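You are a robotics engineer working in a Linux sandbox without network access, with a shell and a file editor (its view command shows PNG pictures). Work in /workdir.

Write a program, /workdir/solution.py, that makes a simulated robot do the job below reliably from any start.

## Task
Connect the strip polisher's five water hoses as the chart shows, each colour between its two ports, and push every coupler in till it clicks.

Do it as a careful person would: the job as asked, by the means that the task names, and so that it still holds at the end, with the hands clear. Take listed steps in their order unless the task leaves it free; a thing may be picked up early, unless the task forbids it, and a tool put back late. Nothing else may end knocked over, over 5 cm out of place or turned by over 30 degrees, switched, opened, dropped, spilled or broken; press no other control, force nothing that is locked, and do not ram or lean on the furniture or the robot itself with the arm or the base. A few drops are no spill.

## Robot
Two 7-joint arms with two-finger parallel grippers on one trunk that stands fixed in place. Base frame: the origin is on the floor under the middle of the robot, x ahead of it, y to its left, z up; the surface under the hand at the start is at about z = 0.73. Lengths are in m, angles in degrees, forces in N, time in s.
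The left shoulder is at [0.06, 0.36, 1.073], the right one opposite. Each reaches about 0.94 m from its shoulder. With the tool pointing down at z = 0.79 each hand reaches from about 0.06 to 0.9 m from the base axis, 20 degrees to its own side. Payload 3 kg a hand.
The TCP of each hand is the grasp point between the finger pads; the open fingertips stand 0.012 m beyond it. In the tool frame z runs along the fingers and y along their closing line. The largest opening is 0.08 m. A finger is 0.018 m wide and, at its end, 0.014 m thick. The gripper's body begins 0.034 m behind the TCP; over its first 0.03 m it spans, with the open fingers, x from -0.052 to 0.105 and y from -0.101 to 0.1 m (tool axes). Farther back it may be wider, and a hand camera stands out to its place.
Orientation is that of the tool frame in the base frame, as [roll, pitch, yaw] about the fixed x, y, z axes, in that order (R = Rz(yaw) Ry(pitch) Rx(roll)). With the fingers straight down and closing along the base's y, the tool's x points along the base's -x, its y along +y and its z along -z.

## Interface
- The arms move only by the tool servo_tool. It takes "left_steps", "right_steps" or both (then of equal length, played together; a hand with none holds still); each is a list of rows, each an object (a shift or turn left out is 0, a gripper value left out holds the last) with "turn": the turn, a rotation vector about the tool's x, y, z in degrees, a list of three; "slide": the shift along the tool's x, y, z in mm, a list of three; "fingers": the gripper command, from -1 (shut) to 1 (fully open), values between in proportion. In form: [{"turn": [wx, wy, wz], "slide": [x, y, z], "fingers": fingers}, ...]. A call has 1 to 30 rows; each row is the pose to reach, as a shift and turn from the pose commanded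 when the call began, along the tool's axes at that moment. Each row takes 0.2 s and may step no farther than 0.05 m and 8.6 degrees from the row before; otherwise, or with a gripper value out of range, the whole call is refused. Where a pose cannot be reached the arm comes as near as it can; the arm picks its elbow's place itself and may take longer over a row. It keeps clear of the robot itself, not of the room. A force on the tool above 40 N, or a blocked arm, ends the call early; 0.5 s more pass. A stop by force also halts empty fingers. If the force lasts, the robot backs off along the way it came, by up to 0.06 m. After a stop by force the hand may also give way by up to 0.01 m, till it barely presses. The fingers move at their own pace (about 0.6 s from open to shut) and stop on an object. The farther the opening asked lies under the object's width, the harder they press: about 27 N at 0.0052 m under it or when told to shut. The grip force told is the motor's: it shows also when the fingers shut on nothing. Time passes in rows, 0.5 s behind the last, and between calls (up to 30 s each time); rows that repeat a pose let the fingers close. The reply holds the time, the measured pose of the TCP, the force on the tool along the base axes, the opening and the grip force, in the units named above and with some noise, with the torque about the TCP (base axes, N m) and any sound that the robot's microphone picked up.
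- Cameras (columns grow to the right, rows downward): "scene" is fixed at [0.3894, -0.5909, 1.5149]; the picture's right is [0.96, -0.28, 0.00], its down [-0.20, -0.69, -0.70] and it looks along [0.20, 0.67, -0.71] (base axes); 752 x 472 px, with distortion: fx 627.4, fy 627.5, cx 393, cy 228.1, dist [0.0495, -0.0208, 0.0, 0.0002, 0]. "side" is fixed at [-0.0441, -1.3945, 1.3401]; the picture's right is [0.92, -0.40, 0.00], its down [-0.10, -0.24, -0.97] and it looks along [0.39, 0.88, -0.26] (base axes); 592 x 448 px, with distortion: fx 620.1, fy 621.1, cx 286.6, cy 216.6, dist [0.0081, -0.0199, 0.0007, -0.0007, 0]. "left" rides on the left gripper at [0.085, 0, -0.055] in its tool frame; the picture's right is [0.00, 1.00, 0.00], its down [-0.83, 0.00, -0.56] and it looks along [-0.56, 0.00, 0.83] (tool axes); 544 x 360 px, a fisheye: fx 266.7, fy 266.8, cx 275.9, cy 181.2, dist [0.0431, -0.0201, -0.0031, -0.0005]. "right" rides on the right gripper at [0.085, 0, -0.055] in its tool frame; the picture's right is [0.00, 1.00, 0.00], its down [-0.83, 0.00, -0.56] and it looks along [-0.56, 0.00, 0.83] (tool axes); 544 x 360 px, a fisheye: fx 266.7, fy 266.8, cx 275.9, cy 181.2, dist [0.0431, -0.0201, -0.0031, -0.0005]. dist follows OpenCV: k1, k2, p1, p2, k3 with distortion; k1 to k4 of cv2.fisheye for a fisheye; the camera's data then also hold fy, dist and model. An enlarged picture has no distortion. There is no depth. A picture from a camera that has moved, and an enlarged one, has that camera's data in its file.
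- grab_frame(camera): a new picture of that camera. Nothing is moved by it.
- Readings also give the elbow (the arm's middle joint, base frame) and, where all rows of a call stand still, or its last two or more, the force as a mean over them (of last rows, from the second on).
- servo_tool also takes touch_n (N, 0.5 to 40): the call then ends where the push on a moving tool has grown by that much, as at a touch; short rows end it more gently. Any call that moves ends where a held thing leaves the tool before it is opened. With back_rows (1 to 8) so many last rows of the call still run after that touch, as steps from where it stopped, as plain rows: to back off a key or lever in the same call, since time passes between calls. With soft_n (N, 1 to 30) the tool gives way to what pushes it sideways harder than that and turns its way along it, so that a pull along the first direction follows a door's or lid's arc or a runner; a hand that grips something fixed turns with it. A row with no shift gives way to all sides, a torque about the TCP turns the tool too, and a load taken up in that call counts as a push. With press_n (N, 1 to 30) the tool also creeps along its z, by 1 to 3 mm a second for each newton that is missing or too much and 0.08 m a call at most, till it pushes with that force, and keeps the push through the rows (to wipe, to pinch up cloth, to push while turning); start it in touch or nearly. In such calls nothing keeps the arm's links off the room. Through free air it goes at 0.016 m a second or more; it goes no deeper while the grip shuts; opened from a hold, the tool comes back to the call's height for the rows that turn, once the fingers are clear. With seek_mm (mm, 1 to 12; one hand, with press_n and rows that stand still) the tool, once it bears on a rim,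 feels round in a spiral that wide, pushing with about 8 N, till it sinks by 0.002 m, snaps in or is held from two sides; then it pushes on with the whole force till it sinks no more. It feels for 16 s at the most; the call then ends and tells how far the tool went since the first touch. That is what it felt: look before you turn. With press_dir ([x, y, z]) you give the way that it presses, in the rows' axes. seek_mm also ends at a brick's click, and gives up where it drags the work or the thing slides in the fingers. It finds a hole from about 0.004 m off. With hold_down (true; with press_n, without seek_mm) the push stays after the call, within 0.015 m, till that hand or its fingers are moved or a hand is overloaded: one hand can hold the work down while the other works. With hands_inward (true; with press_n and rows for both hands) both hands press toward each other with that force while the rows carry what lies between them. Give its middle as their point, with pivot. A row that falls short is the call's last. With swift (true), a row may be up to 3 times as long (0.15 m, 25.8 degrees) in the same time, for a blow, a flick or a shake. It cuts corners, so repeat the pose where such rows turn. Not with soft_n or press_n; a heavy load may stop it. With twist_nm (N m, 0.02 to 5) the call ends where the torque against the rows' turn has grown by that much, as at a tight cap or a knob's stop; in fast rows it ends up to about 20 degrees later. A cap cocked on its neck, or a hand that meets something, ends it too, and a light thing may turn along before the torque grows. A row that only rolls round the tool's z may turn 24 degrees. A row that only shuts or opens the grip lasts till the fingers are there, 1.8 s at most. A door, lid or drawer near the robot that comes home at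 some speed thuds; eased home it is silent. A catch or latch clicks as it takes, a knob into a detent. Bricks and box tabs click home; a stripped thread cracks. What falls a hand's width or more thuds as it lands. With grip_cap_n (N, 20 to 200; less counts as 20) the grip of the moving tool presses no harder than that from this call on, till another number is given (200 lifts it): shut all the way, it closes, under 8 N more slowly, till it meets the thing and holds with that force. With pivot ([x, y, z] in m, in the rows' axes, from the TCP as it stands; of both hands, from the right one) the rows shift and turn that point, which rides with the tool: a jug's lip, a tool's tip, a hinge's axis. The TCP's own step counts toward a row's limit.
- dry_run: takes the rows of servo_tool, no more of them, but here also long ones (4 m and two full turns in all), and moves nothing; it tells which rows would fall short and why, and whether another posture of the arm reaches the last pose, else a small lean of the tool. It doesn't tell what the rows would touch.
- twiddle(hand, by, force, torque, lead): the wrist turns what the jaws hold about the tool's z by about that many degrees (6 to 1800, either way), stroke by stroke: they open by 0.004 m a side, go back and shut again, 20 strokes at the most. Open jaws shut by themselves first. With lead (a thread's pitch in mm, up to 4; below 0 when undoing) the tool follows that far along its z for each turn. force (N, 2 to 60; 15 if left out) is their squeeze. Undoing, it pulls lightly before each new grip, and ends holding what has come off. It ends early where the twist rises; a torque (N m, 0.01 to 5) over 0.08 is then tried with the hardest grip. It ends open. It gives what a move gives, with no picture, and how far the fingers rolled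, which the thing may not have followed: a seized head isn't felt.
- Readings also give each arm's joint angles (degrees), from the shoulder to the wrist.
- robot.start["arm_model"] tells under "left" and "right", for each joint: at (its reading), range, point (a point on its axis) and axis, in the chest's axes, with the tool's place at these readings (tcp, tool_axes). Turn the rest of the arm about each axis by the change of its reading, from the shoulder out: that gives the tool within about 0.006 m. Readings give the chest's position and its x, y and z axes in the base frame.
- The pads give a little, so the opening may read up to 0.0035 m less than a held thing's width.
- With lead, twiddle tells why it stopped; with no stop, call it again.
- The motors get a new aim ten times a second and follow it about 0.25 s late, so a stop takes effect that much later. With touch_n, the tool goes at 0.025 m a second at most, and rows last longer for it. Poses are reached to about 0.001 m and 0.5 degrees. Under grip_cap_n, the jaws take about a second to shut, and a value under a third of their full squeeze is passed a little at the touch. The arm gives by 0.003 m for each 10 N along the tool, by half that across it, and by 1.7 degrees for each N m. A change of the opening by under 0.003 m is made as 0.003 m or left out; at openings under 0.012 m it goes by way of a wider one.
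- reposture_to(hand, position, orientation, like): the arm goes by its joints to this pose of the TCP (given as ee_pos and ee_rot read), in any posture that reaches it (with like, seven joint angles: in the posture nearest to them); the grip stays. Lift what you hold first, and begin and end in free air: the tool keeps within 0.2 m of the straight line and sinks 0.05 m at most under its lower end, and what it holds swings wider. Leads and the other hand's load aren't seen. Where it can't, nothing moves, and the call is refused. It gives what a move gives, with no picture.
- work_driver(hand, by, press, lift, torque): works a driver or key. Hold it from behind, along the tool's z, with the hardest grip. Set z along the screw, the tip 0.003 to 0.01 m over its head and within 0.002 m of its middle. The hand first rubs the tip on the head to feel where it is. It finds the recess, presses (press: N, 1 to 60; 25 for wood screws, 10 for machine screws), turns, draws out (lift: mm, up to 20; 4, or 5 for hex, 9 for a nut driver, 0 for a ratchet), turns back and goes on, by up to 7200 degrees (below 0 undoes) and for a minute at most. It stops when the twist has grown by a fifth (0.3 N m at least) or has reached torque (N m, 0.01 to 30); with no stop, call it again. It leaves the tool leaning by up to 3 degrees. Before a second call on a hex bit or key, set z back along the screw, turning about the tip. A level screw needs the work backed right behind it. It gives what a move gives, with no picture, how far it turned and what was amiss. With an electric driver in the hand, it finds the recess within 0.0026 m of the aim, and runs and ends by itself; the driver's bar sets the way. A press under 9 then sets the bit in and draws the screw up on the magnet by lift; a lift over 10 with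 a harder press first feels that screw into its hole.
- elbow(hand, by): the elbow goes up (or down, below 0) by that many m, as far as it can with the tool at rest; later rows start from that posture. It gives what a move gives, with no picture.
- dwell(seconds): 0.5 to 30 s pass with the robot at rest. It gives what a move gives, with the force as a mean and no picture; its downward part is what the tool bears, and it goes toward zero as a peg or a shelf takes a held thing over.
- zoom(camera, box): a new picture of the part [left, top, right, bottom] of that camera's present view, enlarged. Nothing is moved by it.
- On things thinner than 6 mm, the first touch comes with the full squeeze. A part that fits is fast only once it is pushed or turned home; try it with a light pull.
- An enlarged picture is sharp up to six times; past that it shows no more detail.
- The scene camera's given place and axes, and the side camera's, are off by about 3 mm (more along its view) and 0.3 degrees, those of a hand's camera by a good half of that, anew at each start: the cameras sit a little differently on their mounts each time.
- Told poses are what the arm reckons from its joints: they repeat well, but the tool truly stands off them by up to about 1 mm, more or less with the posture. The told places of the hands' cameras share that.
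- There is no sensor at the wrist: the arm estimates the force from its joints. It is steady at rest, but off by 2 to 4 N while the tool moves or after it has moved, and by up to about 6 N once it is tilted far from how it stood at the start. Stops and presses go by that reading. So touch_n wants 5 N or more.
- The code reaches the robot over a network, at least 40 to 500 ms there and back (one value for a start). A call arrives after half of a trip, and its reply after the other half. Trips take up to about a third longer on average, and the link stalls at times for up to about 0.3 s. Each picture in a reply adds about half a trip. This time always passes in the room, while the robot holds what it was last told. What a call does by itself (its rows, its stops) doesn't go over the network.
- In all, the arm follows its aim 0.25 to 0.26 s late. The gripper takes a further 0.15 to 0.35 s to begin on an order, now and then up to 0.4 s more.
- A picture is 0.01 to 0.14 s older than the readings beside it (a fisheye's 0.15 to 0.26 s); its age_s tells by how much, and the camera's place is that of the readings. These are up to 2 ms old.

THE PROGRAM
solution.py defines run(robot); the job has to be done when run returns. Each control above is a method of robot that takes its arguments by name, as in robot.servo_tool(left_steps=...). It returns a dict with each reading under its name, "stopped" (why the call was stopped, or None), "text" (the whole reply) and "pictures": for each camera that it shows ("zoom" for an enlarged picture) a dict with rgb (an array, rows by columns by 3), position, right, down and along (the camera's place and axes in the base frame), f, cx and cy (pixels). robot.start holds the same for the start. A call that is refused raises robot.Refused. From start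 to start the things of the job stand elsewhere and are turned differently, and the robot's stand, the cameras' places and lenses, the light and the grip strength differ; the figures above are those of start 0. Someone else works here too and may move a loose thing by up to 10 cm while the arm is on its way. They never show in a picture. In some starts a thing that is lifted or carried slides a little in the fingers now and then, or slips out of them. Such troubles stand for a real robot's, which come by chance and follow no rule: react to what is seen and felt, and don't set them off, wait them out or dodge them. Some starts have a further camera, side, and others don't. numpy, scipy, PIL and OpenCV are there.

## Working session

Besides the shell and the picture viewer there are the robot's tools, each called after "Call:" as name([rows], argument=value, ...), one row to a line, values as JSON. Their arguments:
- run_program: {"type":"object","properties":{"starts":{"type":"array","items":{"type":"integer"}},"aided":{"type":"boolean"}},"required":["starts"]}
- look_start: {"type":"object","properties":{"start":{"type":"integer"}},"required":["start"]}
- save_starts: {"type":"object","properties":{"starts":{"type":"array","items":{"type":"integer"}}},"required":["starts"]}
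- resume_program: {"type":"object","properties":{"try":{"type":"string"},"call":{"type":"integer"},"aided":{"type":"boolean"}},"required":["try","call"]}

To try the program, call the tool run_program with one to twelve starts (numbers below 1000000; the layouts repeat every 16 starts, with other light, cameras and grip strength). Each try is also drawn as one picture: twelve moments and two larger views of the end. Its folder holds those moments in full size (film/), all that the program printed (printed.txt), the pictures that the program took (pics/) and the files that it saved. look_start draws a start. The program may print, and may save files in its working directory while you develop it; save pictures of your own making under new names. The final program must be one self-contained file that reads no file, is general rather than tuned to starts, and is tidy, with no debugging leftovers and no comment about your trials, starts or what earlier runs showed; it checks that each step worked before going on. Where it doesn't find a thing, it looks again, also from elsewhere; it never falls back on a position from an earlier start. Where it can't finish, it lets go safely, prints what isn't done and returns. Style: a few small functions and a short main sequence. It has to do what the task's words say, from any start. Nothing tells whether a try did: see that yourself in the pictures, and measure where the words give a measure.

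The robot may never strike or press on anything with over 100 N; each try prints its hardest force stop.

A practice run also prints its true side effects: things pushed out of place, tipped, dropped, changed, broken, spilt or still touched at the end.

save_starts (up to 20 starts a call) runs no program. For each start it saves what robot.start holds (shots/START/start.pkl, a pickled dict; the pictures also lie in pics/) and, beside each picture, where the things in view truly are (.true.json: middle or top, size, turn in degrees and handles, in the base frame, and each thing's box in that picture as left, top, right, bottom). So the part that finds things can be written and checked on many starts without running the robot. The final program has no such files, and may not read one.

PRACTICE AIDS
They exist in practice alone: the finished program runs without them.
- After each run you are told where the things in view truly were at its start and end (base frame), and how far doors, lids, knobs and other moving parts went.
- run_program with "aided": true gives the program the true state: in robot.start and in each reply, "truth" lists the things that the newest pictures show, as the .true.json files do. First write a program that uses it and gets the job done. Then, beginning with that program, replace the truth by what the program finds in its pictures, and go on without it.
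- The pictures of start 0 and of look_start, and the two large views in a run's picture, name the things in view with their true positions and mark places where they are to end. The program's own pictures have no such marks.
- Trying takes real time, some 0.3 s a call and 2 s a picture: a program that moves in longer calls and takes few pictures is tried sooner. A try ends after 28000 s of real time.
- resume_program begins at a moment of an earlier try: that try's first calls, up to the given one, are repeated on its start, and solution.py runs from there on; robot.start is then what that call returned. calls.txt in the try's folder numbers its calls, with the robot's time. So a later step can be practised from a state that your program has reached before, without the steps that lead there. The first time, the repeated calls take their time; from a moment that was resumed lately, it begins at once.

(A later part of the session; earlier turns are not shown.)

```bash
cd /workdir; cat src/job.py
```

```text
SIDE_TILT, SIDE_OPENING, END_OPENING = 35, 0.024, 0.036
FOOTPRINT = patch(np.linspace(-14, 6, 6), np.linspace(14, 26, 5))
RESTING, CARRY, OVERHEAD = BENCH + 0.008, BENCH + 0.09, BENCH + 0.18
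DEPTH, ROUNDS = 0.29, 28
ORDER = (8, 9, 1, 2, 4, 3, 0, 6, 7, 5)
BEHIND = 0.007


def survey(arms, station, turn):
    """Looks over the bench with both hands; gives the sheets and the loose couplers as (port, pose)."""
    sheets, loose = [], []
    for arm in arms:
        arm.move(lookout(arm, station) + [0, 0.03 * np.sin(2 * turn), 0], 180, 15, SIDE_OPENING, hold=3)
        middle = station.middle + 0.18 * arm.out
        sheets.append(Sheet(View(arm), [station.face - DEPTH - 0.03, middle - 0.27, RESTING],
                            [station.face - 0.005, middle + 0.27, RESTING], 0.001))
    for colour in COLOURS:
        pair, free, poses = station.pair(colour), station.free(colour), []
        fits = [fit for sheet in sheets if free for fit in find_couplers(sheet, colour)]
        for pose, score in sorted(fits, key=lambda fit: -fit[1]):
            if score > 0.75 and len(poses) < len(free) and all(np.linalg.norm(pose[:3] - other[:3]) > 0.025 for other in poses):
                poses.append(pose)
        for pose in poses:
            leftward = pose[1] + 0.2 * axis_of(pose)[1] > station.ports[pair, 1].mean()
            loose.append((free[0] if leftward else free[-1], pose))
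    return sheets, loose


def lookout(arm, station):
    return np.array([station.face - 0.135, station.middle + 0.19 * arm.out, BENCH + 0.25])


def inspect(arm, colour, pose):
    """Looks closely from two sides; gives the coupler's pose, or None."""
    sheets, middle = [], np.r_[pose[:2], RESTING]
    for side in (1, -1):
        arm.move(np.r_[(middle + 0.045 * side * level(pose[3] % 180 + 90))[:2], OVERHEAD], 180, 10, SIDE_OPENING, hold=3)
        sheets.append(Sheet(View(arm, [176, 45, 376, 245]), middle - [0.07, 0.07, 0], middle + [0.07, 0.07, 0], 0.0005))
    fits = [fit_coupler(sheets, colour, pose + [0, 0, up, flip, 0], [0.004, 0.004, 0.005, 6, 8])
            for up in (-0.012, 0, 0.015) for flip in (0, 180)]
    pose, score = max(fits, key=lambda fit: fit[1])
    pose[4] *= ramp(abs(pose[2] - RESTING), 0.001, 0.005)
    SC[0] = score
    return (pose if score > 0.9 else None), sheets
SC=[0]


def clutter(sheets, places, heading, colours, margin):
    """How much of the hoses lies where the fingers come down beside a coupler at each of these places."""
    points = places[:, None] + margin * FOOTPRINT @ [level(heading), level(heading + 90)]
    return np.max([sheet.sample(sheet.layers[colour], points) for sheet in sheets for colour in colours], axis=0).mean(-1)


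def covered(sheets, colour, pose):
    """Whether another hose hangs in the air where the fingers would come down."""
    ahead, aside, up = block(np.linspace(-0.025, 0.008, 12), np.linspace(-0.019, 0.019, 14), np.linspace(0.01, 0.05, 11)).T
    points = (pose[:3] + np.c_[ahead, aside, up] @ [level(pose[3]), level(pose[3] + 90), UP])[None]
    COV[0] = [int((np.minimum(*(sheet.sample(sheet.layers[other], points) for sheet in sheets)) > 0.6).sum()) if other != colour else 0 for other in COLOURS]
    return max(COV[0]) > 8
COV=[0]


def room_for(station, places, heading):
    return station.clearance(places - BEHIND * level(heading) + 0.008 * UP, heading, SIDE_TILT)


def free_spot(station, sheets, colour, pose, tries):
    """The nearest place on the bench where the coupler could be taken by its sides, without straining its hose."""
    spots = block(station.face - np.arange(0.08, DEPTH - 0.05, 0.004), pose[1] + np.arange(-0.12, 0.121, 0.004), [RESTING])
    others, way = [other for other in COLOURS if other != colour], spots - pose[:3]
    cost = np.linalg.norm(way, axis=1) + 0.7 * np.maximum(-way @ level(pose[3]), 0)
    cost += 0.25 * sum(clutter(sheets, spots, pose[3], others, margin) for margin in (0.4, 1.0, 1.4))
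    aloft = [other for other in others if len(station.free(other)) < 2]
    cost += 0.25 * sum(clutter(sheets, spots + 0.025 * UP, pose[3], aloft, margin) for margin in (0.4, 1.0, 1.4) if aloft)
    limits = [0.022 + 0.005 * min(tries, 4) - room_for(station, spots, pose[3]), abs(spots[:, 1] - station.middle) - 0.38,
              0.02 + 0.01 * min(tries, 5) - np.linalg.norm(way, axis=1)]
    for port in station.ports[[k for k in station.pair(colour) if k in station.plugged]]:
        limits.append(np.linalg.norm(spots - port, axis=1) - np.linalg.norm(pose[:3] - port) - 0.005)
    return spots[np.argmin(cost + 10 * np.maximum(limits, 0).sum(0))]


def reach_down(arm, place, heading, tilt, opening, inward):
    """Brings the open fingers to the place along a direction; gives how far short of it they met something."""
    above = place - 0.05 * inward
    if not (arm.move([*above[:2], OVERHEAD], heading, tilt, opening) and arm.move(above, heading, tilt, step=0.025)
            and np.linalg.norm(arm.place - above) < 0.004 and arm.move(place - 0.022 * inward, heading, tilt, step=0.01)):
        return np.inf
    arm.move(place + 0.003 * inward, touch_n=6)
    arm.move(arm.place - 0.0007 * inward)
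    return (place - arm.place) @ inward


def carry(arm, place, heading=None, tilt=None):
    """Moves what is held, and stops where its hose snags."""
    return arm.move(place, heading, tilt, touch_n=12)


def let_go(arm, opening):
    arm.move(opening=opening, hold=2)
    arm.move(arm.place - arm.turn.apply([0, 0, 0.025]) + 0.03 * UP, step=0.02)


def take_by_ends(arm, station, pose):
    """Pinches the two ends of the sleeve, which needs no room beside it."""
    heading = 180 + wrap(2 * (pose[3] - 90)) / 2
    for tilt in (-10, -20, -27, -32, -37):
        inward = tool_turn(heading, tilt).apply([0, 0, 1])
        if station.clearance(pose[:3] - 0.017 * inward, heading, tilt) > 0.006:
            return (reach_down(arm, pose[:3] - 0.0165 * inward, heading, tilt, END_OPENING, inward) < 0.006
                    and arm.move(opening=0, hold=3) and 0.024 < arm.opening < 0.031)
    return False


def fetch(arm, station, pose, spot):
    """Sets a coupler down at the spot."""
    if take_by_ends(arm, station, pose):
        way = spot - pose[:3]
        goal = arm.place + way
        if carry(arm, arm.place + 0.1 * way + 0.025 * UP):
            carry(arm, goal + 0.025 * UP)
        arm.move([*arm.place[:2], goal[2] - 0.003], touch_n=5)
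    let_go(arm, END_OPENING + 0.004)


def holds(arm):
    return 0.0125 < arm.opening < 0.0175


def take_by_sides(arm, pose, heading):
    """Grips the sleeve across; gives how far its axis lies under the grasp point, or None."""
    axis = axis_of(pose)
    upward = np.cross(axis, level(heading + 90))
    short = reach_down(arm, pose[:3] - BEHIND * axis + 0.0075 * upward, heading, SIDE_TILT + pose[4], SIDE_OPENING, -upward)
    if short < 0.0085 and arm.move(opening=0, hold=3) and holds(arm):
        return 0.0075 + short
    return None


def push_home(arm, aim, heading):
    """Feels the held coupler into the port that lies ahead of the aim; tells whether it clicked."""
    clicks = arm.heard.count('snap')
    if not (carry(arm, aim + [-0.05, 0, 0], heading, SIDE_TILT) and holds(arm)):
        return False
    arm.move(aim + [-0.018, 0, 0], touch_n=6)
    for way in ({'press_n': 20, 'seek_mm': 8}, {'press_n': 30, 'soft_n': 2, 'hold': 8}, {'press_n': 25, 'seek_mm': 12}):
        if arm.heard.count('snap') == clicks and holds(arm):
            arm.move(press_dir=arm.turn.inv().apply([1, 0, 0]).tolist(), **way)
    return arm.heard.count('snap') > clicks


def plug(arm, station, k, pose, spot):
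    """Carries a coupler to port k and pushes it home, or else lays it at the spot; tells whether it got near the port."""
    port, side = station.ports[k], station.side_of(k)
    final = 180 - 180 * side
    heading = final + side * ((side * pose[3] + 60) % 360 - 60)
    front, sideways = np.array([station.face - 0.125, port[1], CARRY]), np.clip(heading, final - 80, final + 80)
    depth = take_by_sides(arm, pose, heading)
    lifted = depth is not None and carry(arm, [*(arm.place + 0.1 * (front - arm.place))[:2], CARRY - 0.015])
    if lifted and carry(arm, front, sideways, SIDE_TILT) and carry(arm, front + [0.05, 0, 0], final):
        if push_home(arm, port + depth * UP, final):
            station.plugged.add(k)
            arm.shift(x=-0.0015)
        elif holds(arm):
            arm.move([front[0] + 0.05, *arm.place[1:]], step=0.01)
            carry(arm, front, sideways)
    if depth is not None and k not in station.plugged and holds(arm):
        carry(arm, spot + 0.045 * UP, heading)
        arm.move([*arm.place[:2], spot[2] + 0.006], touch_n=6)
    let_go(arm, SIDE_OPENING + 0.002)
    return lifted


def find_overhang(sheets, station, colour):
    """Place and heading of a hose where it runs out over the front edge of the bench, or None."""
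    for sheet in sheets:
        strip = abs(station.face - DEPTH + 0.03 - sheet.points[..., 0]) < 0.022
        count, labels = cv2.connectedComponents(((sheet.layers[colour] > 0.5) & strip).astype(np.uint8))
        for points in (sheet.points[labels == label] for label in range(1, count)):
            if np.ptp(points[:, 0]) > 0.04 and abs(points[:, 1].mean() - sheet.eye[1]) < 0.23 and abs(points[:, 1].mean() - station.middle) < 0.35:
                slope = np.polyfit(points[:, 0], points[:, 1], 1)[0]
                return np.r_[points.mean(0), 180 + np.degrees(np.arctan(slope)), 0]
    return None


def haul(arm, station, k, pose):
    """Pinches a hose near the front edge and swings its end back onto the bench."""
    side, place = station.side_of(k), np.r_[pose[:2], BENCH + 0.0125]
    anchor = station.ports[[j for j in station.pair(station.colours[k]) if j != k][0]]
    if reach_down(arm, place, pose[3], 0, 0.03, -UP) < 0.006 and arm.move(opening=0, hold=3) and arm.opening > 0.003:
        goal = np.r_[anchor[:2] + np.linalg.norm((place - anchor)[:2]) * np.array([-0.62, 0.66 * side]), place[2]]
        if arm.move(place + [0.03, 0, 0.08], step=0.015) and arm.move(goal + 0.08 * UP, 180 - 95 * side, step=0.015):
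            arm.move(goal + 0.025 * UP, step=0.015)
            arm.move(goal, touch_n=5)
    let_go(arm, 0.03)


def withdraw(arm, station):
    arm.move([*arm.place[:2], OVERHEAD])
    arm.move([station.face - 0.17, arm.place[1], OVERHEAD + 0.02], np.clip(arm.heading, 90, 270))
    arm.straighten(lookout(arm, station), 15)


def work_on(arm, station, sheets, k, pose, tries):
    """Plugs the coupler if it can be taken by its sides, and else moves it to where it can."""
    colour = station.colours[k]
    pose, close = inspect(arm, colour, pose)
    if pose is None:
        return
    spot = free_spot(station, sheets, colour, pose, tries)
    if room_for(station, pose[:3], pose[3]) > 0.005 and (not covered(close, colour, pose) or tries % 3 == 2):
        if plug(arm, station, k, pose, spot):
            return
        arm.move([*arm.place[:2], OVERHEAD])
        pose, _ = inspect(arm, colour, pose)
    if pose is not None:
        fetch(arm, station, pose, spot)


def stretch(arm, port, pose):
    """How far from its shoulder the wrist must go for this coupler and its port."""
    wrists = np.array([pose[:3] - 0.15 * level(pose[3]), pose[:3], port - [0.17, 0, 0]])
    return np.linalg.norm(wrists[:, :2] - [0.06, 0.36 * arm.out], axis=1).max()


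def seating(arms, station):
    """Looks down on the plugged couplers; gives for each how much it looks like one that is home."""
    scores = {}
    for arm, idle in (arms, arms[::-1]):
        park(idle, station.middle)
        while (ports := [k for k in sorted(station.plugged - set(scores)) if arm.out < 0 or k < 7]):
            ports = [k for k in ports if station.ports[ports[0], 1] - station.ports[k, 1] < 0.12]
            middle = station.ports[ports].mean(0)
            arm.move([station.face - 0.01, middle[1], OVERHEAD + 0.02], 180, 10, SIDE_OPENING, hold=3)
            sheet = Sheet(View(arm, [166, 30, 386, 250]), middle - [0.08, 0.09, 0], middle + [0.02, 0.09, 0], 0.0005)
            for k in ports:
                poses = np.array([[*(station.ports[k] - [back, 0, 0]), 0, 0] for back in np.arange(0.011, 0.03, 0.0005)])
                fits = likeness(sheet, station.colours[k], poses)
                scores[k] = (round(float(fits.max()), 2), round(float(station.face - poses[fits.argmax(), 0]) * 1000, 1))
        arm.move([station.face - 0.12, arm.place[1], OVERHEAD + 0.05])
    return scores


def connect(arms, station):
    tries, pops = np.zeros(len(station.ports), int), 0
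    for turn in range(ROUNDS):
        if len(station.plugged) == len(station.ports) or sum(arm.heard.count('pop') for arm in arms) > pops:
            pops = sum(arm.heard.count('pop') for arm in arms)
            station.plugged = {k for k, fit in seating(arms, station).items() if fit[0] > 0.45}
        if len(station.plugged) == len(station.ports):
            return
        sheets, loose = survey(arms, station, turn)
        jobs = [(k, pose, False) for k, pose in loose]
        for colour in COLOURS:
            pose, free = find_overhang(sheets, station, colour), station.free(colour)
            if pose is not None and len(free) == 1 and (free[0] not in dict(loose) or tries[free[0]] % 3 == 2):
                jobs.insert(0, (free[0], pose, True))
        if jobs:
            k, pose, overhangs = min(jobs, key=lambda job: ORDER.index(job[0]) + 1.5 * max(tries[job[0]] - 3, 0))
            arm, idle = sorted(arms, key=lambda arm: stretch(arm, station.ports[k], pose))
            park(idle, station.middle)
            if overhangs:
                haul(arm, station, k, pose)
            else:
                work_on(arm, station, sheets, k, pose, tries[k])
            withdraw(arm, station)
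            tries[k] += 1


def run(robot):
    arms = [Arm(robot, 'left'), Arm(robot, 'right')]
    ports = find_ports(arms)
    colours = None if ports is None else find_chart(arms[0], ports)
    if colours is None:
        print('Not done: could not make out the ports or the chart; no hose is connected.')
        return
    station = Station(ports, colours)
    connect(arms, station)
    for arm in arms:
        park(arm, station.middle)
    for k, colour in enumerate(colours):
        if k not in station.plugged:
            print(f'Not done: {colour}, port {k}.')
```

```bash
cd /workdir; cat src/vision.py src/couplers.py src/station.py; cat src/dbg.py; cat lg.sh det.sh; cat tmp/map.py tmp/off.py; cat tmp/layouts.txt | head -60
```

```text
def ramp(value, low, high):
    return np.clip((value - low) / (high - low), 0, 1)


class View:
    """A picture from a hand's camera, with the mount error of that camera taken out."""

    def __init__(self, arm, box=None):
        if box is None:
            self.data = arm.robot.grab_frame(camera=arm.side)['pictures'][arm.side]
        else:
            self.data = arm.robot.zoom(camera=arm.side, box=box)['pictures']['zoom']
        self.side = arm.side
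        self.correct(arm.mount)
        if arm.grey is None:
            arm.grey = self.bench_grey()
        self.grey = arm.grey

    def correct(self, mount):
        axes = np.array([self.data[name] for name in ('right', 'down', 'along')])
        self.eye = np.array(self.data['position']) + mount[:3] @ axes
        self.axes = Rotation.from_rotvec(mount[3:]).as_matrix() @ axes

    def pixels(self, points):
        data, local = self.data, (points - self.eye) @ self.axes.T
        if data.get('model') == 'fisheye':
            radius = np.hypot(local[..., 0], local[..., 1]) + 1e-9
            angle = np.arctan2(radius, local[..., 2])
            scale = angle * np.polyval([*data['dist'][::-1], 1], angle ** 2) / radius
        else:
            scale = 1 / np.maximum(local[..., 2], 1e-3)
        return local[..., :2] * scale[..., None] * [data['f'], data.get('fy', data['f'])] + [data['cx'], data['cy']]

    def colours(self, points):
        pixels = self.pixels(points).astype(np.float32)
        return cv2.remap(self.data['rgb'].astype(np.float32), pixels, None, cv2.INTER_LINEAR)

    def bench_grey(self):
        x, y = np.meshgrid(np.linspace(0.5, 0.65, 40), np.linspace(-0.1, 0.4, 80))
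        seen = self.colours(np.dstack([x, y, x * 0 + BENCH])).reshape(-1, 3)
        return np.median(seen[seen.sum(1) > 0], axis=0)


class Sheet:
    """A view laid flat on a plane square to one base axis, as a layer from 0 to 1 for each colour."""

    def __init__(self, view, low, high, grain):
        self.eye, self.low, self.grain = view.eye, np.array(low, float), grain
        self.normal = int(np.argmin(np.subtract(high, low)))
        self.spans = [axis for axis in range(3) if axis != self.normal]
        ticks = [np.arange(a, b + grain / 2, grain) for a, b in zip(low, high)]
        self.points = np.stack(np.meshgrid(*ticks, indexing='ij'), -1).squeeze(self.normal)
        rgb = view.colours(self.points) / view.grey
        self.rgb = rgb
        light = self.light = rgb.mean(2)
        self.seen = light > 0.05
        tint = self.tint = rgb @ np.exp(2j * np.pi * np.arange(3) / 3) / (3 * light + 0.03)
        hue, strength = np.angle(tint, deg=True), np.abs(tint)
        self.layers = {name: ramp(strength, 0.07, 0.19) * ramp(np.abs(wrap(hue - HUES[name])), 26, 16) for name in HUES}
        ground = cv2.medianBlur(np.clip(light * 100, 5, 255).astype(np.uint8), 2 * int(0.025 / grain) + 1) / 100
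        self.layers['black'] = ramp(light / ground, 0.8, 0.6) * ramp(strength, 0.12, 0.07) * self.seen
        self.layers = {name: cv2.GaussianBlur(layer.astype(np.float32), (0, 0), 0.0007 / grain)
                       for name, layer in self.layers.items()}

    def place(self, row, column):
        place = self.low.copy()
        place[self.spans] += np.array([row, column]) * self.grain
        return place

    def sample(self, layer, points):
        """The layer's values where the camera sees these points, given as rows of points."""
        rays = points - self.eye
        hits = self.eye + rays * ((self.low - self.eye)[self.normal] / rays[..., [self.normal]])
        cells = ((hits - self.low) / self.grain)[..., self.spans[::-1]]
        return cv2.remap(layer, cells.astype(np.float32), None, cv2.INTER_LINEAR)


def find_rings(view, face):
    """Where the brass rings of the ports appear on the plane x = face."""
    sheet = Sheet(view, [face, -0.5, BENCH - 0.04], [face, 0.8, BENCH + 0.15], 0.0005)
    brass = cv2.GaussianBlur((sheet.tint * np.exp(-0.5j)).real, (0, 0), 1.5) > 0.06
    rings = []
    for outline in cv2.findContours(brass.astype(np.uint8), cv2.RETR_EXTERNAL, cv2.CHAIN_APPROX_NONE)[0]:
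        radius, moments = cv2.minEnclosingCircle(outline)[1], cv2.moments(outline)
        if 0.006 < radius * sheet.grain < 0.02 and moments['m00'] > 0.85 * np.pi * radius ** 2:
            row, column = moments['m01'] / moments['m00'], moments['m10'] / moments['m00']
            middle = round(row), round(column)
            if sheet.light[middle] < 0.8 * sheet.light[middle[0], middle[1] + round(0.7 * radius)]:
                rings.append(sheet.place(row, column))
    return rings


def at_port_height(view, ring):
    return view.eye + (ring - view.eye) * (BENCH + 0.05 - view.eye[2]) / (ring[2] - view.eye[2])


def adjust_ports(sightings, sides):
    """Fits the ports' places and both cameras' mount errors to (view, ring) pairs; ports from left to right."""
    rough = np.array([at_port_height(view, ring) for view, ring in sightings])
    order = [i for i in np.argsort(-rough[:, 1]) if abs(rough[i, 0] - np.median(rough[:, 0])) < 0.03]
    groups = [g for g in np.split(order, np.flatnonzero(np.diff(rough[order, 1]) < -0.02) + 1) if len(g) > 1]
    seen = [(k, sightings[i][0], sightings[i][0].pixels(sightings[i][1])) for k, g in enumerate(groups) for i in g]

    def misfit(values):
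        mounts, ports = dict(zip(sides, values[:12].reshape(2, 6))), values[12:].reshape(-1, 3)
        for view in {view for _, view, _ in seen}:
            view.correct(mounts[view.side])
        errors = [(view.pixels(ports[k]) - pixel) / view.data['f'] / 0.0015 for k, view, pixel in seen]
        off_row = (ports - np.median(ports, axis=0))[:, ::2]
        return np.r_[np.ravel(errors), np.tanh(off_row / 0.003).ravel() * 8, values[:12] / np.tile(np.repeat([0.0015, 0.002], 3), 2)]

    guess = np.r_[np.zeros(12), np.ravel([rough[g].mean(0) for g in groups])]
    fit = least_squares(misfit, guess, x_scale=0.001, loss='soft_l1')
    return fit.x[12:].reshape(-1, 3), fit.x[:12].reshape(2, 6)


def read_chart(view, face):
    """The colours of the chart's lines where they leave the port marks, from left to right."""
    sheet = Sheet(view, [face + 0.2, -0.3, BENCH + 0.17], [face + 0.2, 0.6, BENCH + 0.45], 0.001)
    names = np.array(COLOURS + [''])
    labels = np.argmax([sheet.layers[name] for name in COLOURS] + [sheet.light * 0 + 0.5], axis=0)
    readings = []
    for row in labels[::-1].T:
        runs = [run for run in np.split(row, np.flatnonzero(np.diff(row)) + 1) if 3 <= len(run) <= 14]
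        colours = [str(names[run[0]]) for run in runs if names[run[0]]]
        if sorted(colours) == sorted(COLOURS * 2):
            readings.append(tuple(colours))
    best = max(readings, key=readings.count, default=None)
    return best if readings.count(best) >= 5 else None


def patch(along, across):
    return np.array([(a, side * b) for a in along for b in across for side in (1, -1)]) / 1000


# A coupler's outline in mm from the middle of its sleeve: (points, brass or own colour, weight).
OUTLINE = [(patch(np.linspace(-12.5, 12.5, 7), (3, 6.5)), False, 1.0),
           (patch(np.linspace(-12, 12, 5), (9.5,)), False, -0.5),
           (patch((-15.5, 15.5), (6.5,)), False, -0.2),
           (patch((-25, -29, -33), (0,)), False, 0.1),
           (patch((32, 36, 40), (0,)), False, -0.15),
           (patch((16, 19, 22, 25), (2,)), True, 0.25),
           (patch((-16, -18, -20), (3,)), True, 0.2),
           (np.r_[patch((18, 23), (5.5,)), patch((29,), (1,))], True, -0.15)]
SPOTS = np.concatenate([points for points, _, _ in OUTLINE])
OWN, BRASS = (np.concatenate([np.full(len(points), weight / len(points) * (brass == kind))
                              for points, brass, weight in OUTLINE]) for kind in (False, True))


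def axis_of(pose):
    """A coupler's pose is the middle of its sleeve, its heading and its pitch."""
    heading, pitch = np.radians(pose[..., 3]), np.radians(pose[..., 4])
    return np.stack([np.cos(heading) * np.cos(pitch), np.sin(heading) * np.cos(pitch), np.sin(pitch)], -1)


def likeness(sheet, colour, poses):
    axis = axis_of(poses)
    side = np.cross(axis, poses[:, :3] - sheet.eye)
    side /= np.linalg.norm(side, axis=1, keepdims=True)
    points = poses[:, None, :3] + SPOTS[:, :1] * axis[:, None] + SPOTS[:, 1:] * side[:, None]
    return sheet.sample(sheet.layers[colour], points) @ OWN + sheet.sample(sheet.layers['yellow'], points) @ BRASS


def fit_coupler(sheets, colour, pose, spread):
    """The pose near the given one that best fits the coupler's outline in all sheets, and how well."""
    chance, spread = np.random.default_rng(0), np.array(spread, float)
    for _ in range(14):
        poses = pose + chance.normal(size=(300, 5)) * spread
        scores = np.mean([likeness(sheet, colour, poses) for sheet in sheets], axis=0)
        best = poses[np.argsort(-scores)[:15]]
        pose, spread = best.mean(0), np.minimum(0.5 * spread + 0.7 * best.std(0), spread)
    return pose, scores.max()


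def find_couplers(sheet, colour):
    """Poses of couplers that lie on the bench, each with its likeness."""
    blurred = cv2.GaussianBlur(sheet.layers[colour], (0, 0), 0.006 / sheet.grain)
    peaks = (blurred > 0.5) & (blurred == cv2.dilate(blurred, np.ones((15, 15))))
    found = []
    for cell in np.argwhere(peaks):
        poses = np.array([[*sheet.place(*cell), heading, 0] for heading in range(0, 360, 6)])
        start = poses[np.argmax(likeness(sheet, colour, poses))]
        found.append(max((fit_coupler([sheet], colour, start + [0, 0, 0, flip, 0], [0.004, 0.004, 0, 8, 0])
                          for flip in (0, 180)), key=lambda fit: fit[1]))
    return found


def block(xs, ys, zs):
    return np.array(np.meshgrid(xs, ys, zs)).reshape(3, -1).T


# The hand in its tool frame: body, back block and camera.
HAND = np.concatenate([block([-0.016, 0.016], np.linspace(-0.101, 0.101, 15), [-0.034]),
                       block([-0.024, 0.024], [-0.101, 0.101], [-0.09]),
                       block([-0.052, -0.03], [-0.018, 0, 0.018], [-0.043, -0.083]),
                       block([0.093], [-0.012, 0.012], [-0.047]), block([0.112], [-0.012, 0.012], [-0.071])])


class Station:
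    """The row of ports, from left to right, with the colour that each takes and those that are plugged."""

    def __init__(self, ports, colours):
        self.ports, self.colours, self.plugged = ports, colours, set()
        self.face, self.middle = np.median(ports[:, 0]), (ports[0, 1] + ports[-1, 1]) / 2

    def pair(self, colour):
        return [k for k, wanted in enumerate(self.colours) if wanted == colour]

    def free(self, colour):
        return [k for k in self.pair(colour) if k not in self.plugged]

    def side_of(self, k):
        """1 for the left port of its hose, -1 for the right one."""
        return 1 if k == self.pair(self.colours[k])[0] else -1

    def clearance(self, places, heading, tilt):
        """How far the hand at each of these places stays from the housings and the plugged couplers."""
        x, y, z = np.moveaxis(np.array(places)[..., None, :] + tool_turn(heading, tilt).apply(HAND), -1, 0)
        gaps = np.maximum(self.face - x, z - BENCH - 0.13)
        for port in self.ports[list(self.plugged)]:
            gaps = np.minimum(gaps, np.max([self.face - 0.045 - x, abs(y - port[1]) - 0.008, z - port[2] - 0.008], axis=0))
        return gaps.min(-1)


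def park(arm, middle=0.1):
    arm.straighten([0.45, middle + 0.42 * arm.out, BENCH + 0.3], 0)


def find_ports(arms):
    """Looks at the ports from afar, then from three sides with each hand, which also calibrates its camera."""
    left, views = arms[0], []
    park(arms[1])
    for aside in (0, 0.05, -0.05, 0.1, -0.1):
        left.move([0.52, 0.15 + aside, BENCH + 0.29], 180, -15, hold=3)
        views += [View(left, [50, 60, 290, 300]), View(left, [260, 60, 500, 300])]
        rough = np.array([at_port_height(view, ring) for view in views for ring in find_rings(view, 0.73)])
        if len(rough) < 4:
            continue
        face, middle = np.median(rough[:, 0]), (rough[:, 1].min() + rough[:, 1].max() + aside) / 2
        for arm in arms:
            for back, out, up, turn, tilt in ((0.15, 0.08, 0.19, 25, -20), (0.15, 0.26, 0.19, -25, -20), (0.09, 0.18, 0.22, 0, 10)):
                arm.move([face - back, middle + out * arm.out, BENCH + up], 180 + turn * arm.out, tilt, hold=3)
                views.append(View(arm, [120, 20, 430, 300]))
            park(arm, middle)
        ports, mounts = adjust_ports([(view, ring) for view in views for ring in find_rings(view, face)],
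                                     [arm.side for arm in arms])
        ports = ports[abs(ports[:, 0] - np.median(ports[:, 0])) < 0.005]
        if len(ports) == 2 * len(COLOURS):
            for arm, mount in zip(arms, mounts):
                arm.mount = mount
            return ports
    return None


def find_chart(arm, ports):
    face, middle = np.median(ports[:, 0]), (ports[0, 1] + ports[-1, 1]) / 2
    for back, aside, up in ((0.16, 0, 0.42), (0.2, 0.04, 0.4), (0.13, -0.04, 0.44), (0.22, 0, 0.36)):
        arm.move([face - back, middle + aside, BENCH + up], 180, -32, hold=3)
        colours = read_chart(View(arm, [130, 75, 420, 355]), face)
        if colours:
            return colours
    return None


# ---- debug ----
import pickle, time, traceback, functools
np.set_printoptions(precision=4,suppress=True,linewidth=220)
def say(*a):
    with open('log.txt','a') as f: print(*a,file=f)
NOW=[0]; TAG=['']; TRUTH=[None]; CALLS=[0]
_read=Arm.read
def read(self,reply,heading):
    self.reply=reply; NOW[0]=reply['t']; _read(self,reply,heading)
Arm.read=read
_move=Arm.move
def move(a,place=None,heading=None,tilt=None,opening=None,**o):
    goal=np.r_[a.place if place is None else place, a.heading if heading is None else heading, a.tilt if tilt is None else tilt]
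    ok=_move(a,place,heading,tilt,opening,**o); r=a.reply
    extra=[l[:200] for l in r['text'].split('\n') if not l.startswith(('left_','right_','chest','t:','stopped')) and 'joints allow' not in l]
    say('      ',a.side[0],'#%d'%CALLS[0],r['t'],goal[:3].round(3),goal[3:].round(0),'err',((a.place-goal[:3])*1000).round(1),round(a.heading-goal[3],1),round(a.tilt-goal[4],1),'F',a.force,'w',a.opening,'q',np.round(r[a.side+'_joint angles']).astype(int),*[k for k in o if k not in('step','hold','press_dir')],(r['stopped'] or '')[:90],*extra)
    return ok
Arm.move=move
_vinit=View.__init__
def vinit(v,arm,box=None):
    _vinit(v,arm,box)
    with open('views.pkl','ab') as f: pickle.dump(dict(tag=TAG[0],data=v.data,side=v.side,mount=arm.mount.copy(),grey=v.grey,place=arm.place,turn=arm.turn.as_quat(),t=NOW[0],truth=TRUTH[0]),f)
View.__init__=vinit
def true_poses(col):
    T=TRUTH[0]
    if not T: return []
    T=T['things'] if isinstance(T,dict) else T
    hose=[t for t in T if t['name']==col+' hose']; out=[]
    for t in T:
        if t['name']==col+' coupler':
            c=np.array(t['centre'])
            if hose:
                e=min((np.array(k) for k in hose[0]['corners']),key=lambda k:abs(np.linalg.norm(k-c)-.0225)); ax=(c-e)/np.linalg.norm(c-e)
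                out.append(np.r_[c-.0025*ax,np.degrees(np.arctan2(ax[1],ax[0])),90-t['tilt']])
            else: out.append(np.r_[c,0,90-t['tilt']])
    return out
def terr(col,pose):
    P=true_poses(col)
    if not P or pose is None: return ''
    p=min(P,key=lambda p:np.linalg.norm(p[:3]-pose[:3])); e=(pose-p)[:3]*1000
    return f'ERR along {e@level(p[3]):.1f} lat {e@level(p[3]+90):.1f} z {e[2]:.1f} h {wrap(pose[3]-p[3]):.0f} truepitch {p[4]:.0f}' if np.abs(e).max()>2.5 or abs(wrap(pose[3]-p[3]))>6 else ''
ST=[None]; C0=[0]
def fp(p): return 'None' if p is None else f'(d{ST[0].face-p[0]:.3f} y{p[1]:.3f} z{p[2]:.3f}'+(f' h{p[3]%360:.0f} p{p[4]:.0f})' if len(p)>3 else ')')
def trace(name,after=None,before=None):
    f=globals()[name]
    def g(*a,**k):
        old=TAG[0]; TAG[0]=name
        if before: before(*a,**k)
        r=f(*a,**k); TAG[0]=old
        if after: after(r,*a,**k)
        return r
    globals()[name]=g
trace('find_ports',lambda r,arms:say('PORTS',None if r is None else (np.median(r[:,0]).round(4),r[:,1].round(3),r[:,2].round(3))))
trace('find_chart',lambda r,*a:say('CHART',r))
trace('survey',lambda r,arms,st,turn:say(f'SURVEY {turn} #{CALLS[0]} t{NOW[0]} plugged {sorted(st.plugged)}',' '.join(f'{k}{st.colours[k][:3]}{fp(p)}' for k,p in r[1])),lambda arms,st,turn:ST.__setitem__(0,st))
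def _insp(r,arm,col,pose):
    r,sh=r
    if r is not None: covered(sh,col,r)
    say('  I',arm.side[0],col,fp(r) if r is not None else 'NONE at'+fp(pose),f's{SC[0]:.2f}' if SC[0]<1.2 else '','' if r is None else f'r{room_for(ST[0],r[:3],r[3])*1000:.0f}'+(f' cov{max(COV[0])}{COLOURS[np.argmax(COV[0])][:3]}' if max(COV[0]) else ''),terr(col,r))
trace('inspect',_insp)
trace('seating',lambda r,*a:say('  SEAT',' '.join(f'{k}:{v}' for k,v in r.items()).replace(', ','/')))
trace('carry',lambda r,arm,*a:r or say('  SNAG' if arm.opening>.004 else '  LOST',fp(arm.place)))
trace('fetch',None,lambda arm,st,pose,spot,*a:say('  FETCH',fp(spot),*a))
trace('haul',None,lambda arm,st,k,pose:say('  HAUL',st.colours[k],fp(pose)))
trace('take_by_ends',lambda r,arm,st,p:r or say('  ENDS',r,'w',arm.opening,'dz',round((arm.place[2]-p[2])*1000,1),'tilt',round(arm.tilt)))
trace('take_by_sides',lambda r,arm,pose,h:say('  SIDES',*([round(r*1000)] if r else ['no w',arm.opening,'dz',round((arm.place[2]-pose[2])*1000)])))
trace('push_home',lambda r,arm,aim,h,*a:say('  PUSH',r,*((arm.place-aim)*1000).round().astype(int)[:1 if r else 3],'n%d'%(CALLS[0]-C0[0]-2)),lambda *a:C0.__setitem__(0,CALLS[0]))
_run=run
def run(robot):
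    class Spy:
        Refused=robot.Refused; start=robot.start
        def __getattr__(s,n):
            def call(**k):
                r=getattr(robot,n)(**k); CALLS[0]+=1
                if n in('zoom','grab_frame'): TRUTH[0]=r.get('truth')
                for l in r.get('text','').split('\n'):
                    if l.startswith('heard') and l!='heard: snap': say('  '+l.upper()[7:],NOW[0])
                if 'passed its limit' in (r.get('stopped') or ''): say('  FORCE#%d'%CALLS[0])
                return r
            return call
    try: _run(Spy())
    except Exception: say(traceback.format_exc()); print(traceback.format_exc()[-400:])
    say('END',NOW[0],ST[0] and sorted(ST[0].plugged)); print('END',NOW[0],ST[0] and len(ST[0].plugged))
for r in "$@"; do echo "== $r"; grep -v '^       \|^PORTS\|^CHART' /workdir/runs/$r/log.txt | sed -E 's/^(SURVEY [0-9]+ #[0-9]+).*plugged (\[[^]]*\]).*/\1 \2/; s/ p-?0\)/)/g; s/ z0\.73[6-9]//g; s/([ dyz-])0\./\1./g; s/True/ok/g; s/ #[0-9]+ / /' | awk '{ if ($1=="SURVEY") printf "\n%s %s",$2,$3; else printf " |%s",$0 } END {print ""}' | sed -E 's/ +/ /g' | cut -c1-330; done
# det.sh run fromRound [toRound]
awk -v a="$2" -v b="${3:-$2}" '/^SURVEY/{on=($2>=a&&$2<=b)} on' /workdir/runs/$1/log.txt | sed -E 's/ +/ /g; s/\[ /[/g; s/([ [-])0\./\1./g; s/stopped in row ([0-9]+) \((left|right) hand\)/STOP\1/; s/the (left|right) tool went since the first touch/went/' | cut -c1-${4:-250}
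# map.py run [cols] [rounds a:b] [grain]
exec(open('/workdir/tmp/off.py').read())
def maps(run,sl,g):
    V=[v for v in load(run) if v.tag=='survey']; st=station_of(run); ims=[]
    X,Y=np.meshgrid(np.arange(st.face+.03,st.face-.36,-g),np.arange(st.middle+.44,st.middle-.44,-g),indexing='ij'); P=np.dstack([X,Y,X*0+.74])
    prs=[(V[i],V[i+1]) for i in range(len(V)-1) if V[i].side=='left' and V[i+1].side=='right']
    for i,(a,b) in list(enumerate(prs))[sl]:
        im=np.where((Y>st.middle)[...,None],a.colours(P)/a.grey,b.colours(P)/b.grey)
        im=np.clip(im*140,0,255).astype(np.uint8)[:,:,::-1].copy(); im[-1]=0; im[:,-1]=0
        cv2.putText(im,f'{run[4:]} {i}',(3,im.shape[0]-5),0,.45,(0,255,255),1); ims.append(im)
    return ims
cols=int(sys.argv[1]); g=.88*cols/1380; ims=[]
for a in sys.argv[2:]:
    run,_,s=a.partition('@'); ims+=maps(run,slice(*[int(x) if x else None for x in s.split(':')]) if s else slice(None),g)
H=min(i.shape[0] for i in ims); W=min(i.shape[1] for i in ims); ims=[i[:H,:W] for i in ims]
while len(ims)%cols: ims.append(ims[0]*0)
cv2.imwrite('/workdir/tmp/a.png',np.vstack([np.hstack(ims[i:i+cols]) for i in range(0,len(ims),cols)]))
import pickle,glob,json,sys,re
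exec(open('/workdir/core.py').read())
np.set_printoptions(precision=4,suppress=True,linewidth=200)
def load(run):
    out=[]
    with open('/workdir/runs/'+run+'/views.pkl','rb') as f:
        while True:
            try: d=pickle.load(f)
            except EOFError: return out
            v=View.__new__(View); v.__dict__.update(d); v.correct(d['mount']); out.append(v)
def station_of(run):
    t=open('/workdir/runs/'+run+'/log.txt').read(); l=t[t.index('PORTS'):t.index('CHART')].split('\n       ')[0]
    n=[float(x) for x in re.findall(r'-?\d+\.\d*',l.replace('float64',''))][:21]
    return Station(np.c_[[n[0]]*10,n[1:11],n[11:21]],'black blue blue red yellow green black green red yellow'.split())
0 bla 0.539 0.440 0.738 -7 90 | bla 0.479 -0.123 0.738 -8 90 | blu 0.613 0.388 0.738 -5 90 | blu 0.623 0.074 0.738 -4 90 | gre 0.420 0.247 0.738 -2 90 | gre 0.438 -0.117 0.738 -3 90 | red 0.554 0.286 0.738 0 90 | red 0.627 -0.213 0.738 6 90 | yel 0.574 0.368 0.738 7 90 | yel 0.577 -0.176 0.738 19 90
1 bla 0.650 0.450 0.738 -3 90 | bla 0.547 -0.103 0.738 170 90 | blu 0.664 0.395 0.738 -5 90 | blu 0.653 0.081 0.738 -4 90 | gre 0.553 0.146 0.738 -6 90 | gre 0.522 -0.218 0.738 -8 90 | red 0.600 0.338 0.738 -7 90 | red 0.577 -0.166 0.738 -3 90 | yel 0.699 0.423 0.738 -13 90 | yel 0.643 -0.119 0.738 -12 90
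2 bla 0.569 0.448 0.738 8 90 | bla 0.619 -0.114 0.738 -3 90 | blu 0.657 0.358 0.738 -7 90 | blu 0.656 0.043 0.738 -6 90 | gre 0.500 0.205 0.738 8 90 | gre 0.593 -0.148 0.738 15 90 | red 0.588 0.283 0.738 -4 90 | red 0.489 -0.211 0.738 -9 90 | yel 0.695 0.338 0.738 -8 90 | yel 0.654 -0.205 0.738 -12 90
3 bla 0.450 0.563 0.738 -3 90 | bla 0.475 -0.002 0.738 -2 90 | blu 0.618 0.390 0.738 -2 90 | blu 0.646 0.077 0.738 -1 90 | gre 0.423 0.291 0.738 2 90 | gre 0.468 -0.071 0.738 1 90 | red 0.528 0.482 0.738 -4 90 | red 0.522 -0.023 0.738 -3 90 | yel 0.569 0.472 0.738 -5 90 | yel 0.580 -0.073 0.738 -5 90
4 bla 0.478 0.341 0.738 -167 89 | bla 0.552 -0.219 0.738 6 90 | blu 0.639 0.375 0.738 -6 90 | blu 0.619 0.060 0.738 -3 90 | gre 0.416 0.180 0.738 -175 90 | gre 0.509 -0.168 0.738 27 90 | red 0.537 0.312 0.738 -6 90 | red 0.435 -0.182 0.738 0 90 | yel 0.599 0.400 0.738 -6 90 | yel 0.588 -0.145 0.738 -4 90
5 bla 0.435 0.457 0.738 -1 90 | bla 0.503 -0.104 0.738 5 90 | blu 0.652 0.433 0.738 -7 90 | blu 0.653 0.118 0.738 -6 90 | gre 0.544 0.326 0.739 -129 87 | gre 0.420 -0.012 0.738 2 90 | red 0.520 0.487 0.738 -1 90 | red 0.537 -0.018 0.738 0 90 | yel 0.563 0.481 0.738 -5 90 | yel 0.576 -0.063 0.738 -4 90
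6 bla 0.476 0.432 0.738 -3 90 | bla 0.505 -0.133 0.738 -2 90 | blu 0.619 0.349 0.738 -6 90 | blu 0.624 0.034 0.738 -5 90 | gre 0.444 0.338 0.738 -8 90 | gre 0.425 -0.026 0.738 -9 90 | red 0.528 0.390 0.738 -1 90 | red 0.542 -0.115 0.738 0 90 | yel 0.572 0.414 0.738 -2 90 | yel 0.616 -0.129 0.738 -1 90
7 bla 0.595 0.347 0.738 1 90 | bla 0.610 -0.218 0.738 12 90 | blu 0.753 0.397 0.738 -8 90 | blu 0.744 0.082 0.738 -8 90 | gre 0.547 0.386 0.738 17 90 | gre 0.588 0.026 0.739 -109 87 | red 0.637 0.308 0.738 3 90 | red 0.648 -0.197 0.738 6 90 | yel 0.713 0.434 0.738 -7 90 | yel 0.706 -0.111 0.738 -7 90
8 bla 0.426 0.362 0.738 -4 90 | bla 0.442 -0.203 0.738 -3 90 | blu 0.601 0.262 0.738 5 90 | blu 0.619 -0.052 0.738 0 90 | gre 0.460 0.263 0.738 -4 90 | gre 0.464 -0.102 0.738 -6 90 | red 0.530 0.324 0.738 -4 90 | red 0.518 -0.181 0.738 -3 90 | yel 0.587 0.351 0.738 -2 90 | yel 0.613 -0.194 0.738 -1 90
9 bla 0.478 0.392 0.738 0 90 | bla 0.532 -0.170 0.738 1 90 | blu 0.714 0.315 0.738 169 90 | blu 0.647 0.007 0.738 -15 88 | gre 0.469 0.256 0.738 -1 90 | gre 0.495 -0.108 0.738 -2 90 | red 0.582 0.322 0.738 -1 90 | red 0.597 -0.183 0.738 0 90 | yel 0.692 0.391 0.738 -14 90 | yel 0.645 -0.149 0.738 -12 90
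10 bla 0.544 0.397 0.738 -7 90 | bla 0.482 -0.165 0.738 -6 90 | blu 0.668 0.479 0.738 -1 90 | blu 0.699 0.165 0.738 -1 90 | gre 0.509 0.365 0.738 -6 90 | gre 0.469 0.003 0.738 -9 90 | red 0.577 0.468 0.738 -1 90 | red 0.592 -0.037 0.738 0 90 | yel 0.618 0.436 0.738 -2 90 | yel 0.664 -0.107 0.738 -1 90
11 bla 0.484 0.372 0.738 -10 90 | bla 0.428 -0.190 0.738 -9 90 | blu 0.623 0.278 0.738 -2 90 | blu 0.619 -0.036 0.738 -7 90 | gre 0.447 0.343 0.738 46 90 | gre 0.527 -0.005 0.738 -55 89 | red 0.567 0.415 0.738 -5 90 | red 0.546 -0.090 0.738 -4 90 | yel 0.653 0.355 0.738 -1 90 | yel 0.645 -0.190 0.738 -3 90
12 bla 0.583 0.506 0.738 3 90 | bla 0.694 -0.037 0.739 -60 87 | blu 0.670 0.416 0.738 -2 90 | blu 0.697 0.102 0.738 -1 90 | gre 0.475 0.349 0.738 -1 90 | gre 0.500 -0.015 0.738 -2 90 | red 0.595 0.332 0.738 -3 90 | red 0.578 -0.173 0.738 -3 90 | yel 0.631 0.432 0.738 2 90 | yel 0.640 -0.112 0.738 -3 90
13 bla 0.552 0.469 0.738 -8 90 | bla 0.532 -0.096 0.738 -7 90 | blu 0.681 0.375 0.738 -1 90 | blu 0.707 0.061 0.738 8 90 | gre 0.489 0.266 0.738 -6 90 | gre 0.478 -0.099 0.738 -8 90 | red 0.594 0.363 0.738 5 90 | red 0.587 -0.138 0.738 -12 90 | yel 0.638 0.338 0.738 -3 90 | yel 0.649 -0.207 0.738 -1 90
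14 bla 0.551 0.485 0.738 -7 90 | bla 0.539 -0.080 0.738 -6 90 | blu 0.673 0.423 0.738 -7 90 | blu 0.675 0.108 0.738 -6 90 | gre 0.509 0.277 0.738 -10 90 | gre 0.477 -0.087 0.738 -11 90 | red 0.573 0.394 0.738 -2 90 | red 0.583 -0.111 0.738 -1 90 | yel 0.616 0.343 0.738 -5 90 | yel 0.635 -0.202 0.738 -4 90
15 bla 0.719 0.528 0.738 160 90 | bla 0.613 -0.017 0.738 10 90 | blu 0.747 0.428 0.738 -4 90 | blu 0.755 0.114 0.738 1 90 | gre 0.608 0.250 0.738 159 90 | gre 0.599 -0.115 0.738 6 90 | red 0.617 0.496 0.738 10 90 | red 0.698 0.000 0.738 -1 90 | yel 0.663 0.431 0.739 -73 85 | yel 0.740 -0.107 0.738 4 90
```

View /workdir/start0/pics/000_scene.png

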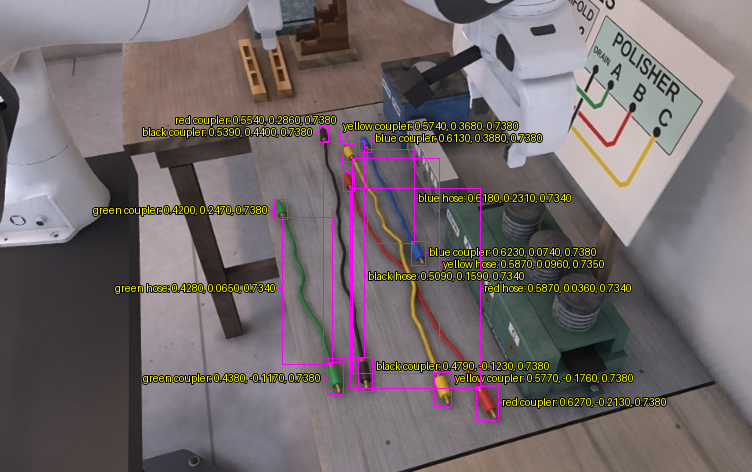

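```bash
cd /workdir; ls runs | tail -8; sh lg.sh 012_start1 | sed -E 's/^([0-9]+) #[0-9]+/\1/; s/ \| /|/g; s/\|I [lr] / /; s/PUSH ok/OK/; s/SIDES/S/g; s/FETCH/F/g'; python tmp/map.py 4 012_start1@0:28:2
```

```text
011_start3
011_start6
012_start0
012_start1
012_start2
012_start3
012_start4
012_start5
== 012_start1

0 [] red (d.151 y-.164 h267) r46 cov6yel|S 8|OK -20 n1
1 [8] yellow (d.085 y-.117 h264) r-24|F (d.132 y-.177)
2 [8] yellow (d.132 y-.179 h261) r21|S 10|OK -20 n1
3 [8, blue (d.065 y.393 h88) r-36 cov6yel|F (d.128 y.401)
4 [8, blue (d.129 y.398 z.740 h94 p-3) r23 cov12yel|F (d.136 y.430)|ENDS False w .0 dz 19.3 tilt -10
5 [8, blue (d.127 y.401 h95) r20 cov6yel|FORCE#153|S 10|OK -19 n1
6 [1, blue (d.126 y.157 h291) r37 cov16bla|F (d.188 y.197)
7 [1, blue (d.221 y.198 h250) r100 cov7yel|S 9|OK -18 n1
8 [1, yellow (d.026 y.278 h74) r-67 cov47bla|F (d.108 y.262)|ENDS False w .0257 dz 172.6 tilt 10
9 [1, yellow (d.026 y.278 h74) r-67 cov48bla|F (d.188 y.242)|ENDS False w .0238 dz 172.3 tilt 10
10 [1, yellow (d.027 y.278 h74) r-67 cov42bla|F (d.188 y.242)|ENDS False w .0238 dz 172.2 tilt 10
11 [1, yellow (d.027 y.278 h74) r-67 cov45bla|F (d.188 y.242)|ENDS False w .0238 dz 171.7 tilt 10
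12 [1, yellow (d.026 y.278 h74) r-67 cov48bla|F (d.188 y.242)|ENDS False w .0238 dz 172.2 tilt 10
13 [1, black (d.076 y.453 h80) r-22 cov8yel|F (d.156 y.473)
14 [1, black (d.156 y.471 h82) r21 cov7yel|S 11|OK -20 n1
15 [0, yellow (d.026 y.278 h74) r-67 cov46bla|F (d.204 y.234)|ENDS False w .023 dz 172.1 tilt 10
16 [0, black (d.162 y-.028 z.735 h269 p1) s1.19 r55 cov9yel|F (d.184 y.004)
17 [0, black (d.181 y.002 h271) s1.03 r81 cov6yel|S 13|PUSH False -23 -1 1 n3
18 [0, black (d.191 y.022 z.741 h280) r94 cov8yel|FORCE#419|S 5|OK -19 n2
19 [0, green (d.205 y-.221 h268) r57 cov6yel|S 10|OK -20 n1
20 [0, yellow (d.027 y.278 h74) r-67 cov45bla|F (d.132 y.262)|ENDS False w .0235 dz 172.4 tilt 10
21 [0, green (d.241 y.238 h109) r88 cov7yel|S 10|OK -19 n1
22 [0, yellow (d.026 y.278 h74) r-67 cov60bla|F (d.208 y.230)|ENDS False w .0233 dz 173.5 tilt 10
23 [0, yellow (d.026 y.278 h74) r-67 cov58bla|F (d.208 y.230)|ENDS False w .0242 dz 172.0 tilt 10
24 [0, yellow (d.027 y.278 h74) r-67 cov58bla|F (d.208 y.230)|ENDS False w .0242 dz 171.9 tilt 10
25 [0, yellow (d.027 y.278 h74) r-67 cov59bla|F (d.208 y.230)|ENDS False w .0242 dz 171.7 tilt 10
26 [0, yellow (d.026 y.278 h74) r-67 cov62bla|F (d.208 y.230)|ENDS False w .0242 dz 172.1 tilt 10
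27 [0, yellow (d.026 y.278 h74) r-67 cov58bla|F (d.208 y.230)|ENDS False w .0242 dz 172.5 tilt 10 |END 1108.5 [0, 1, 2, 5, 6, 7, 8, 9]
```

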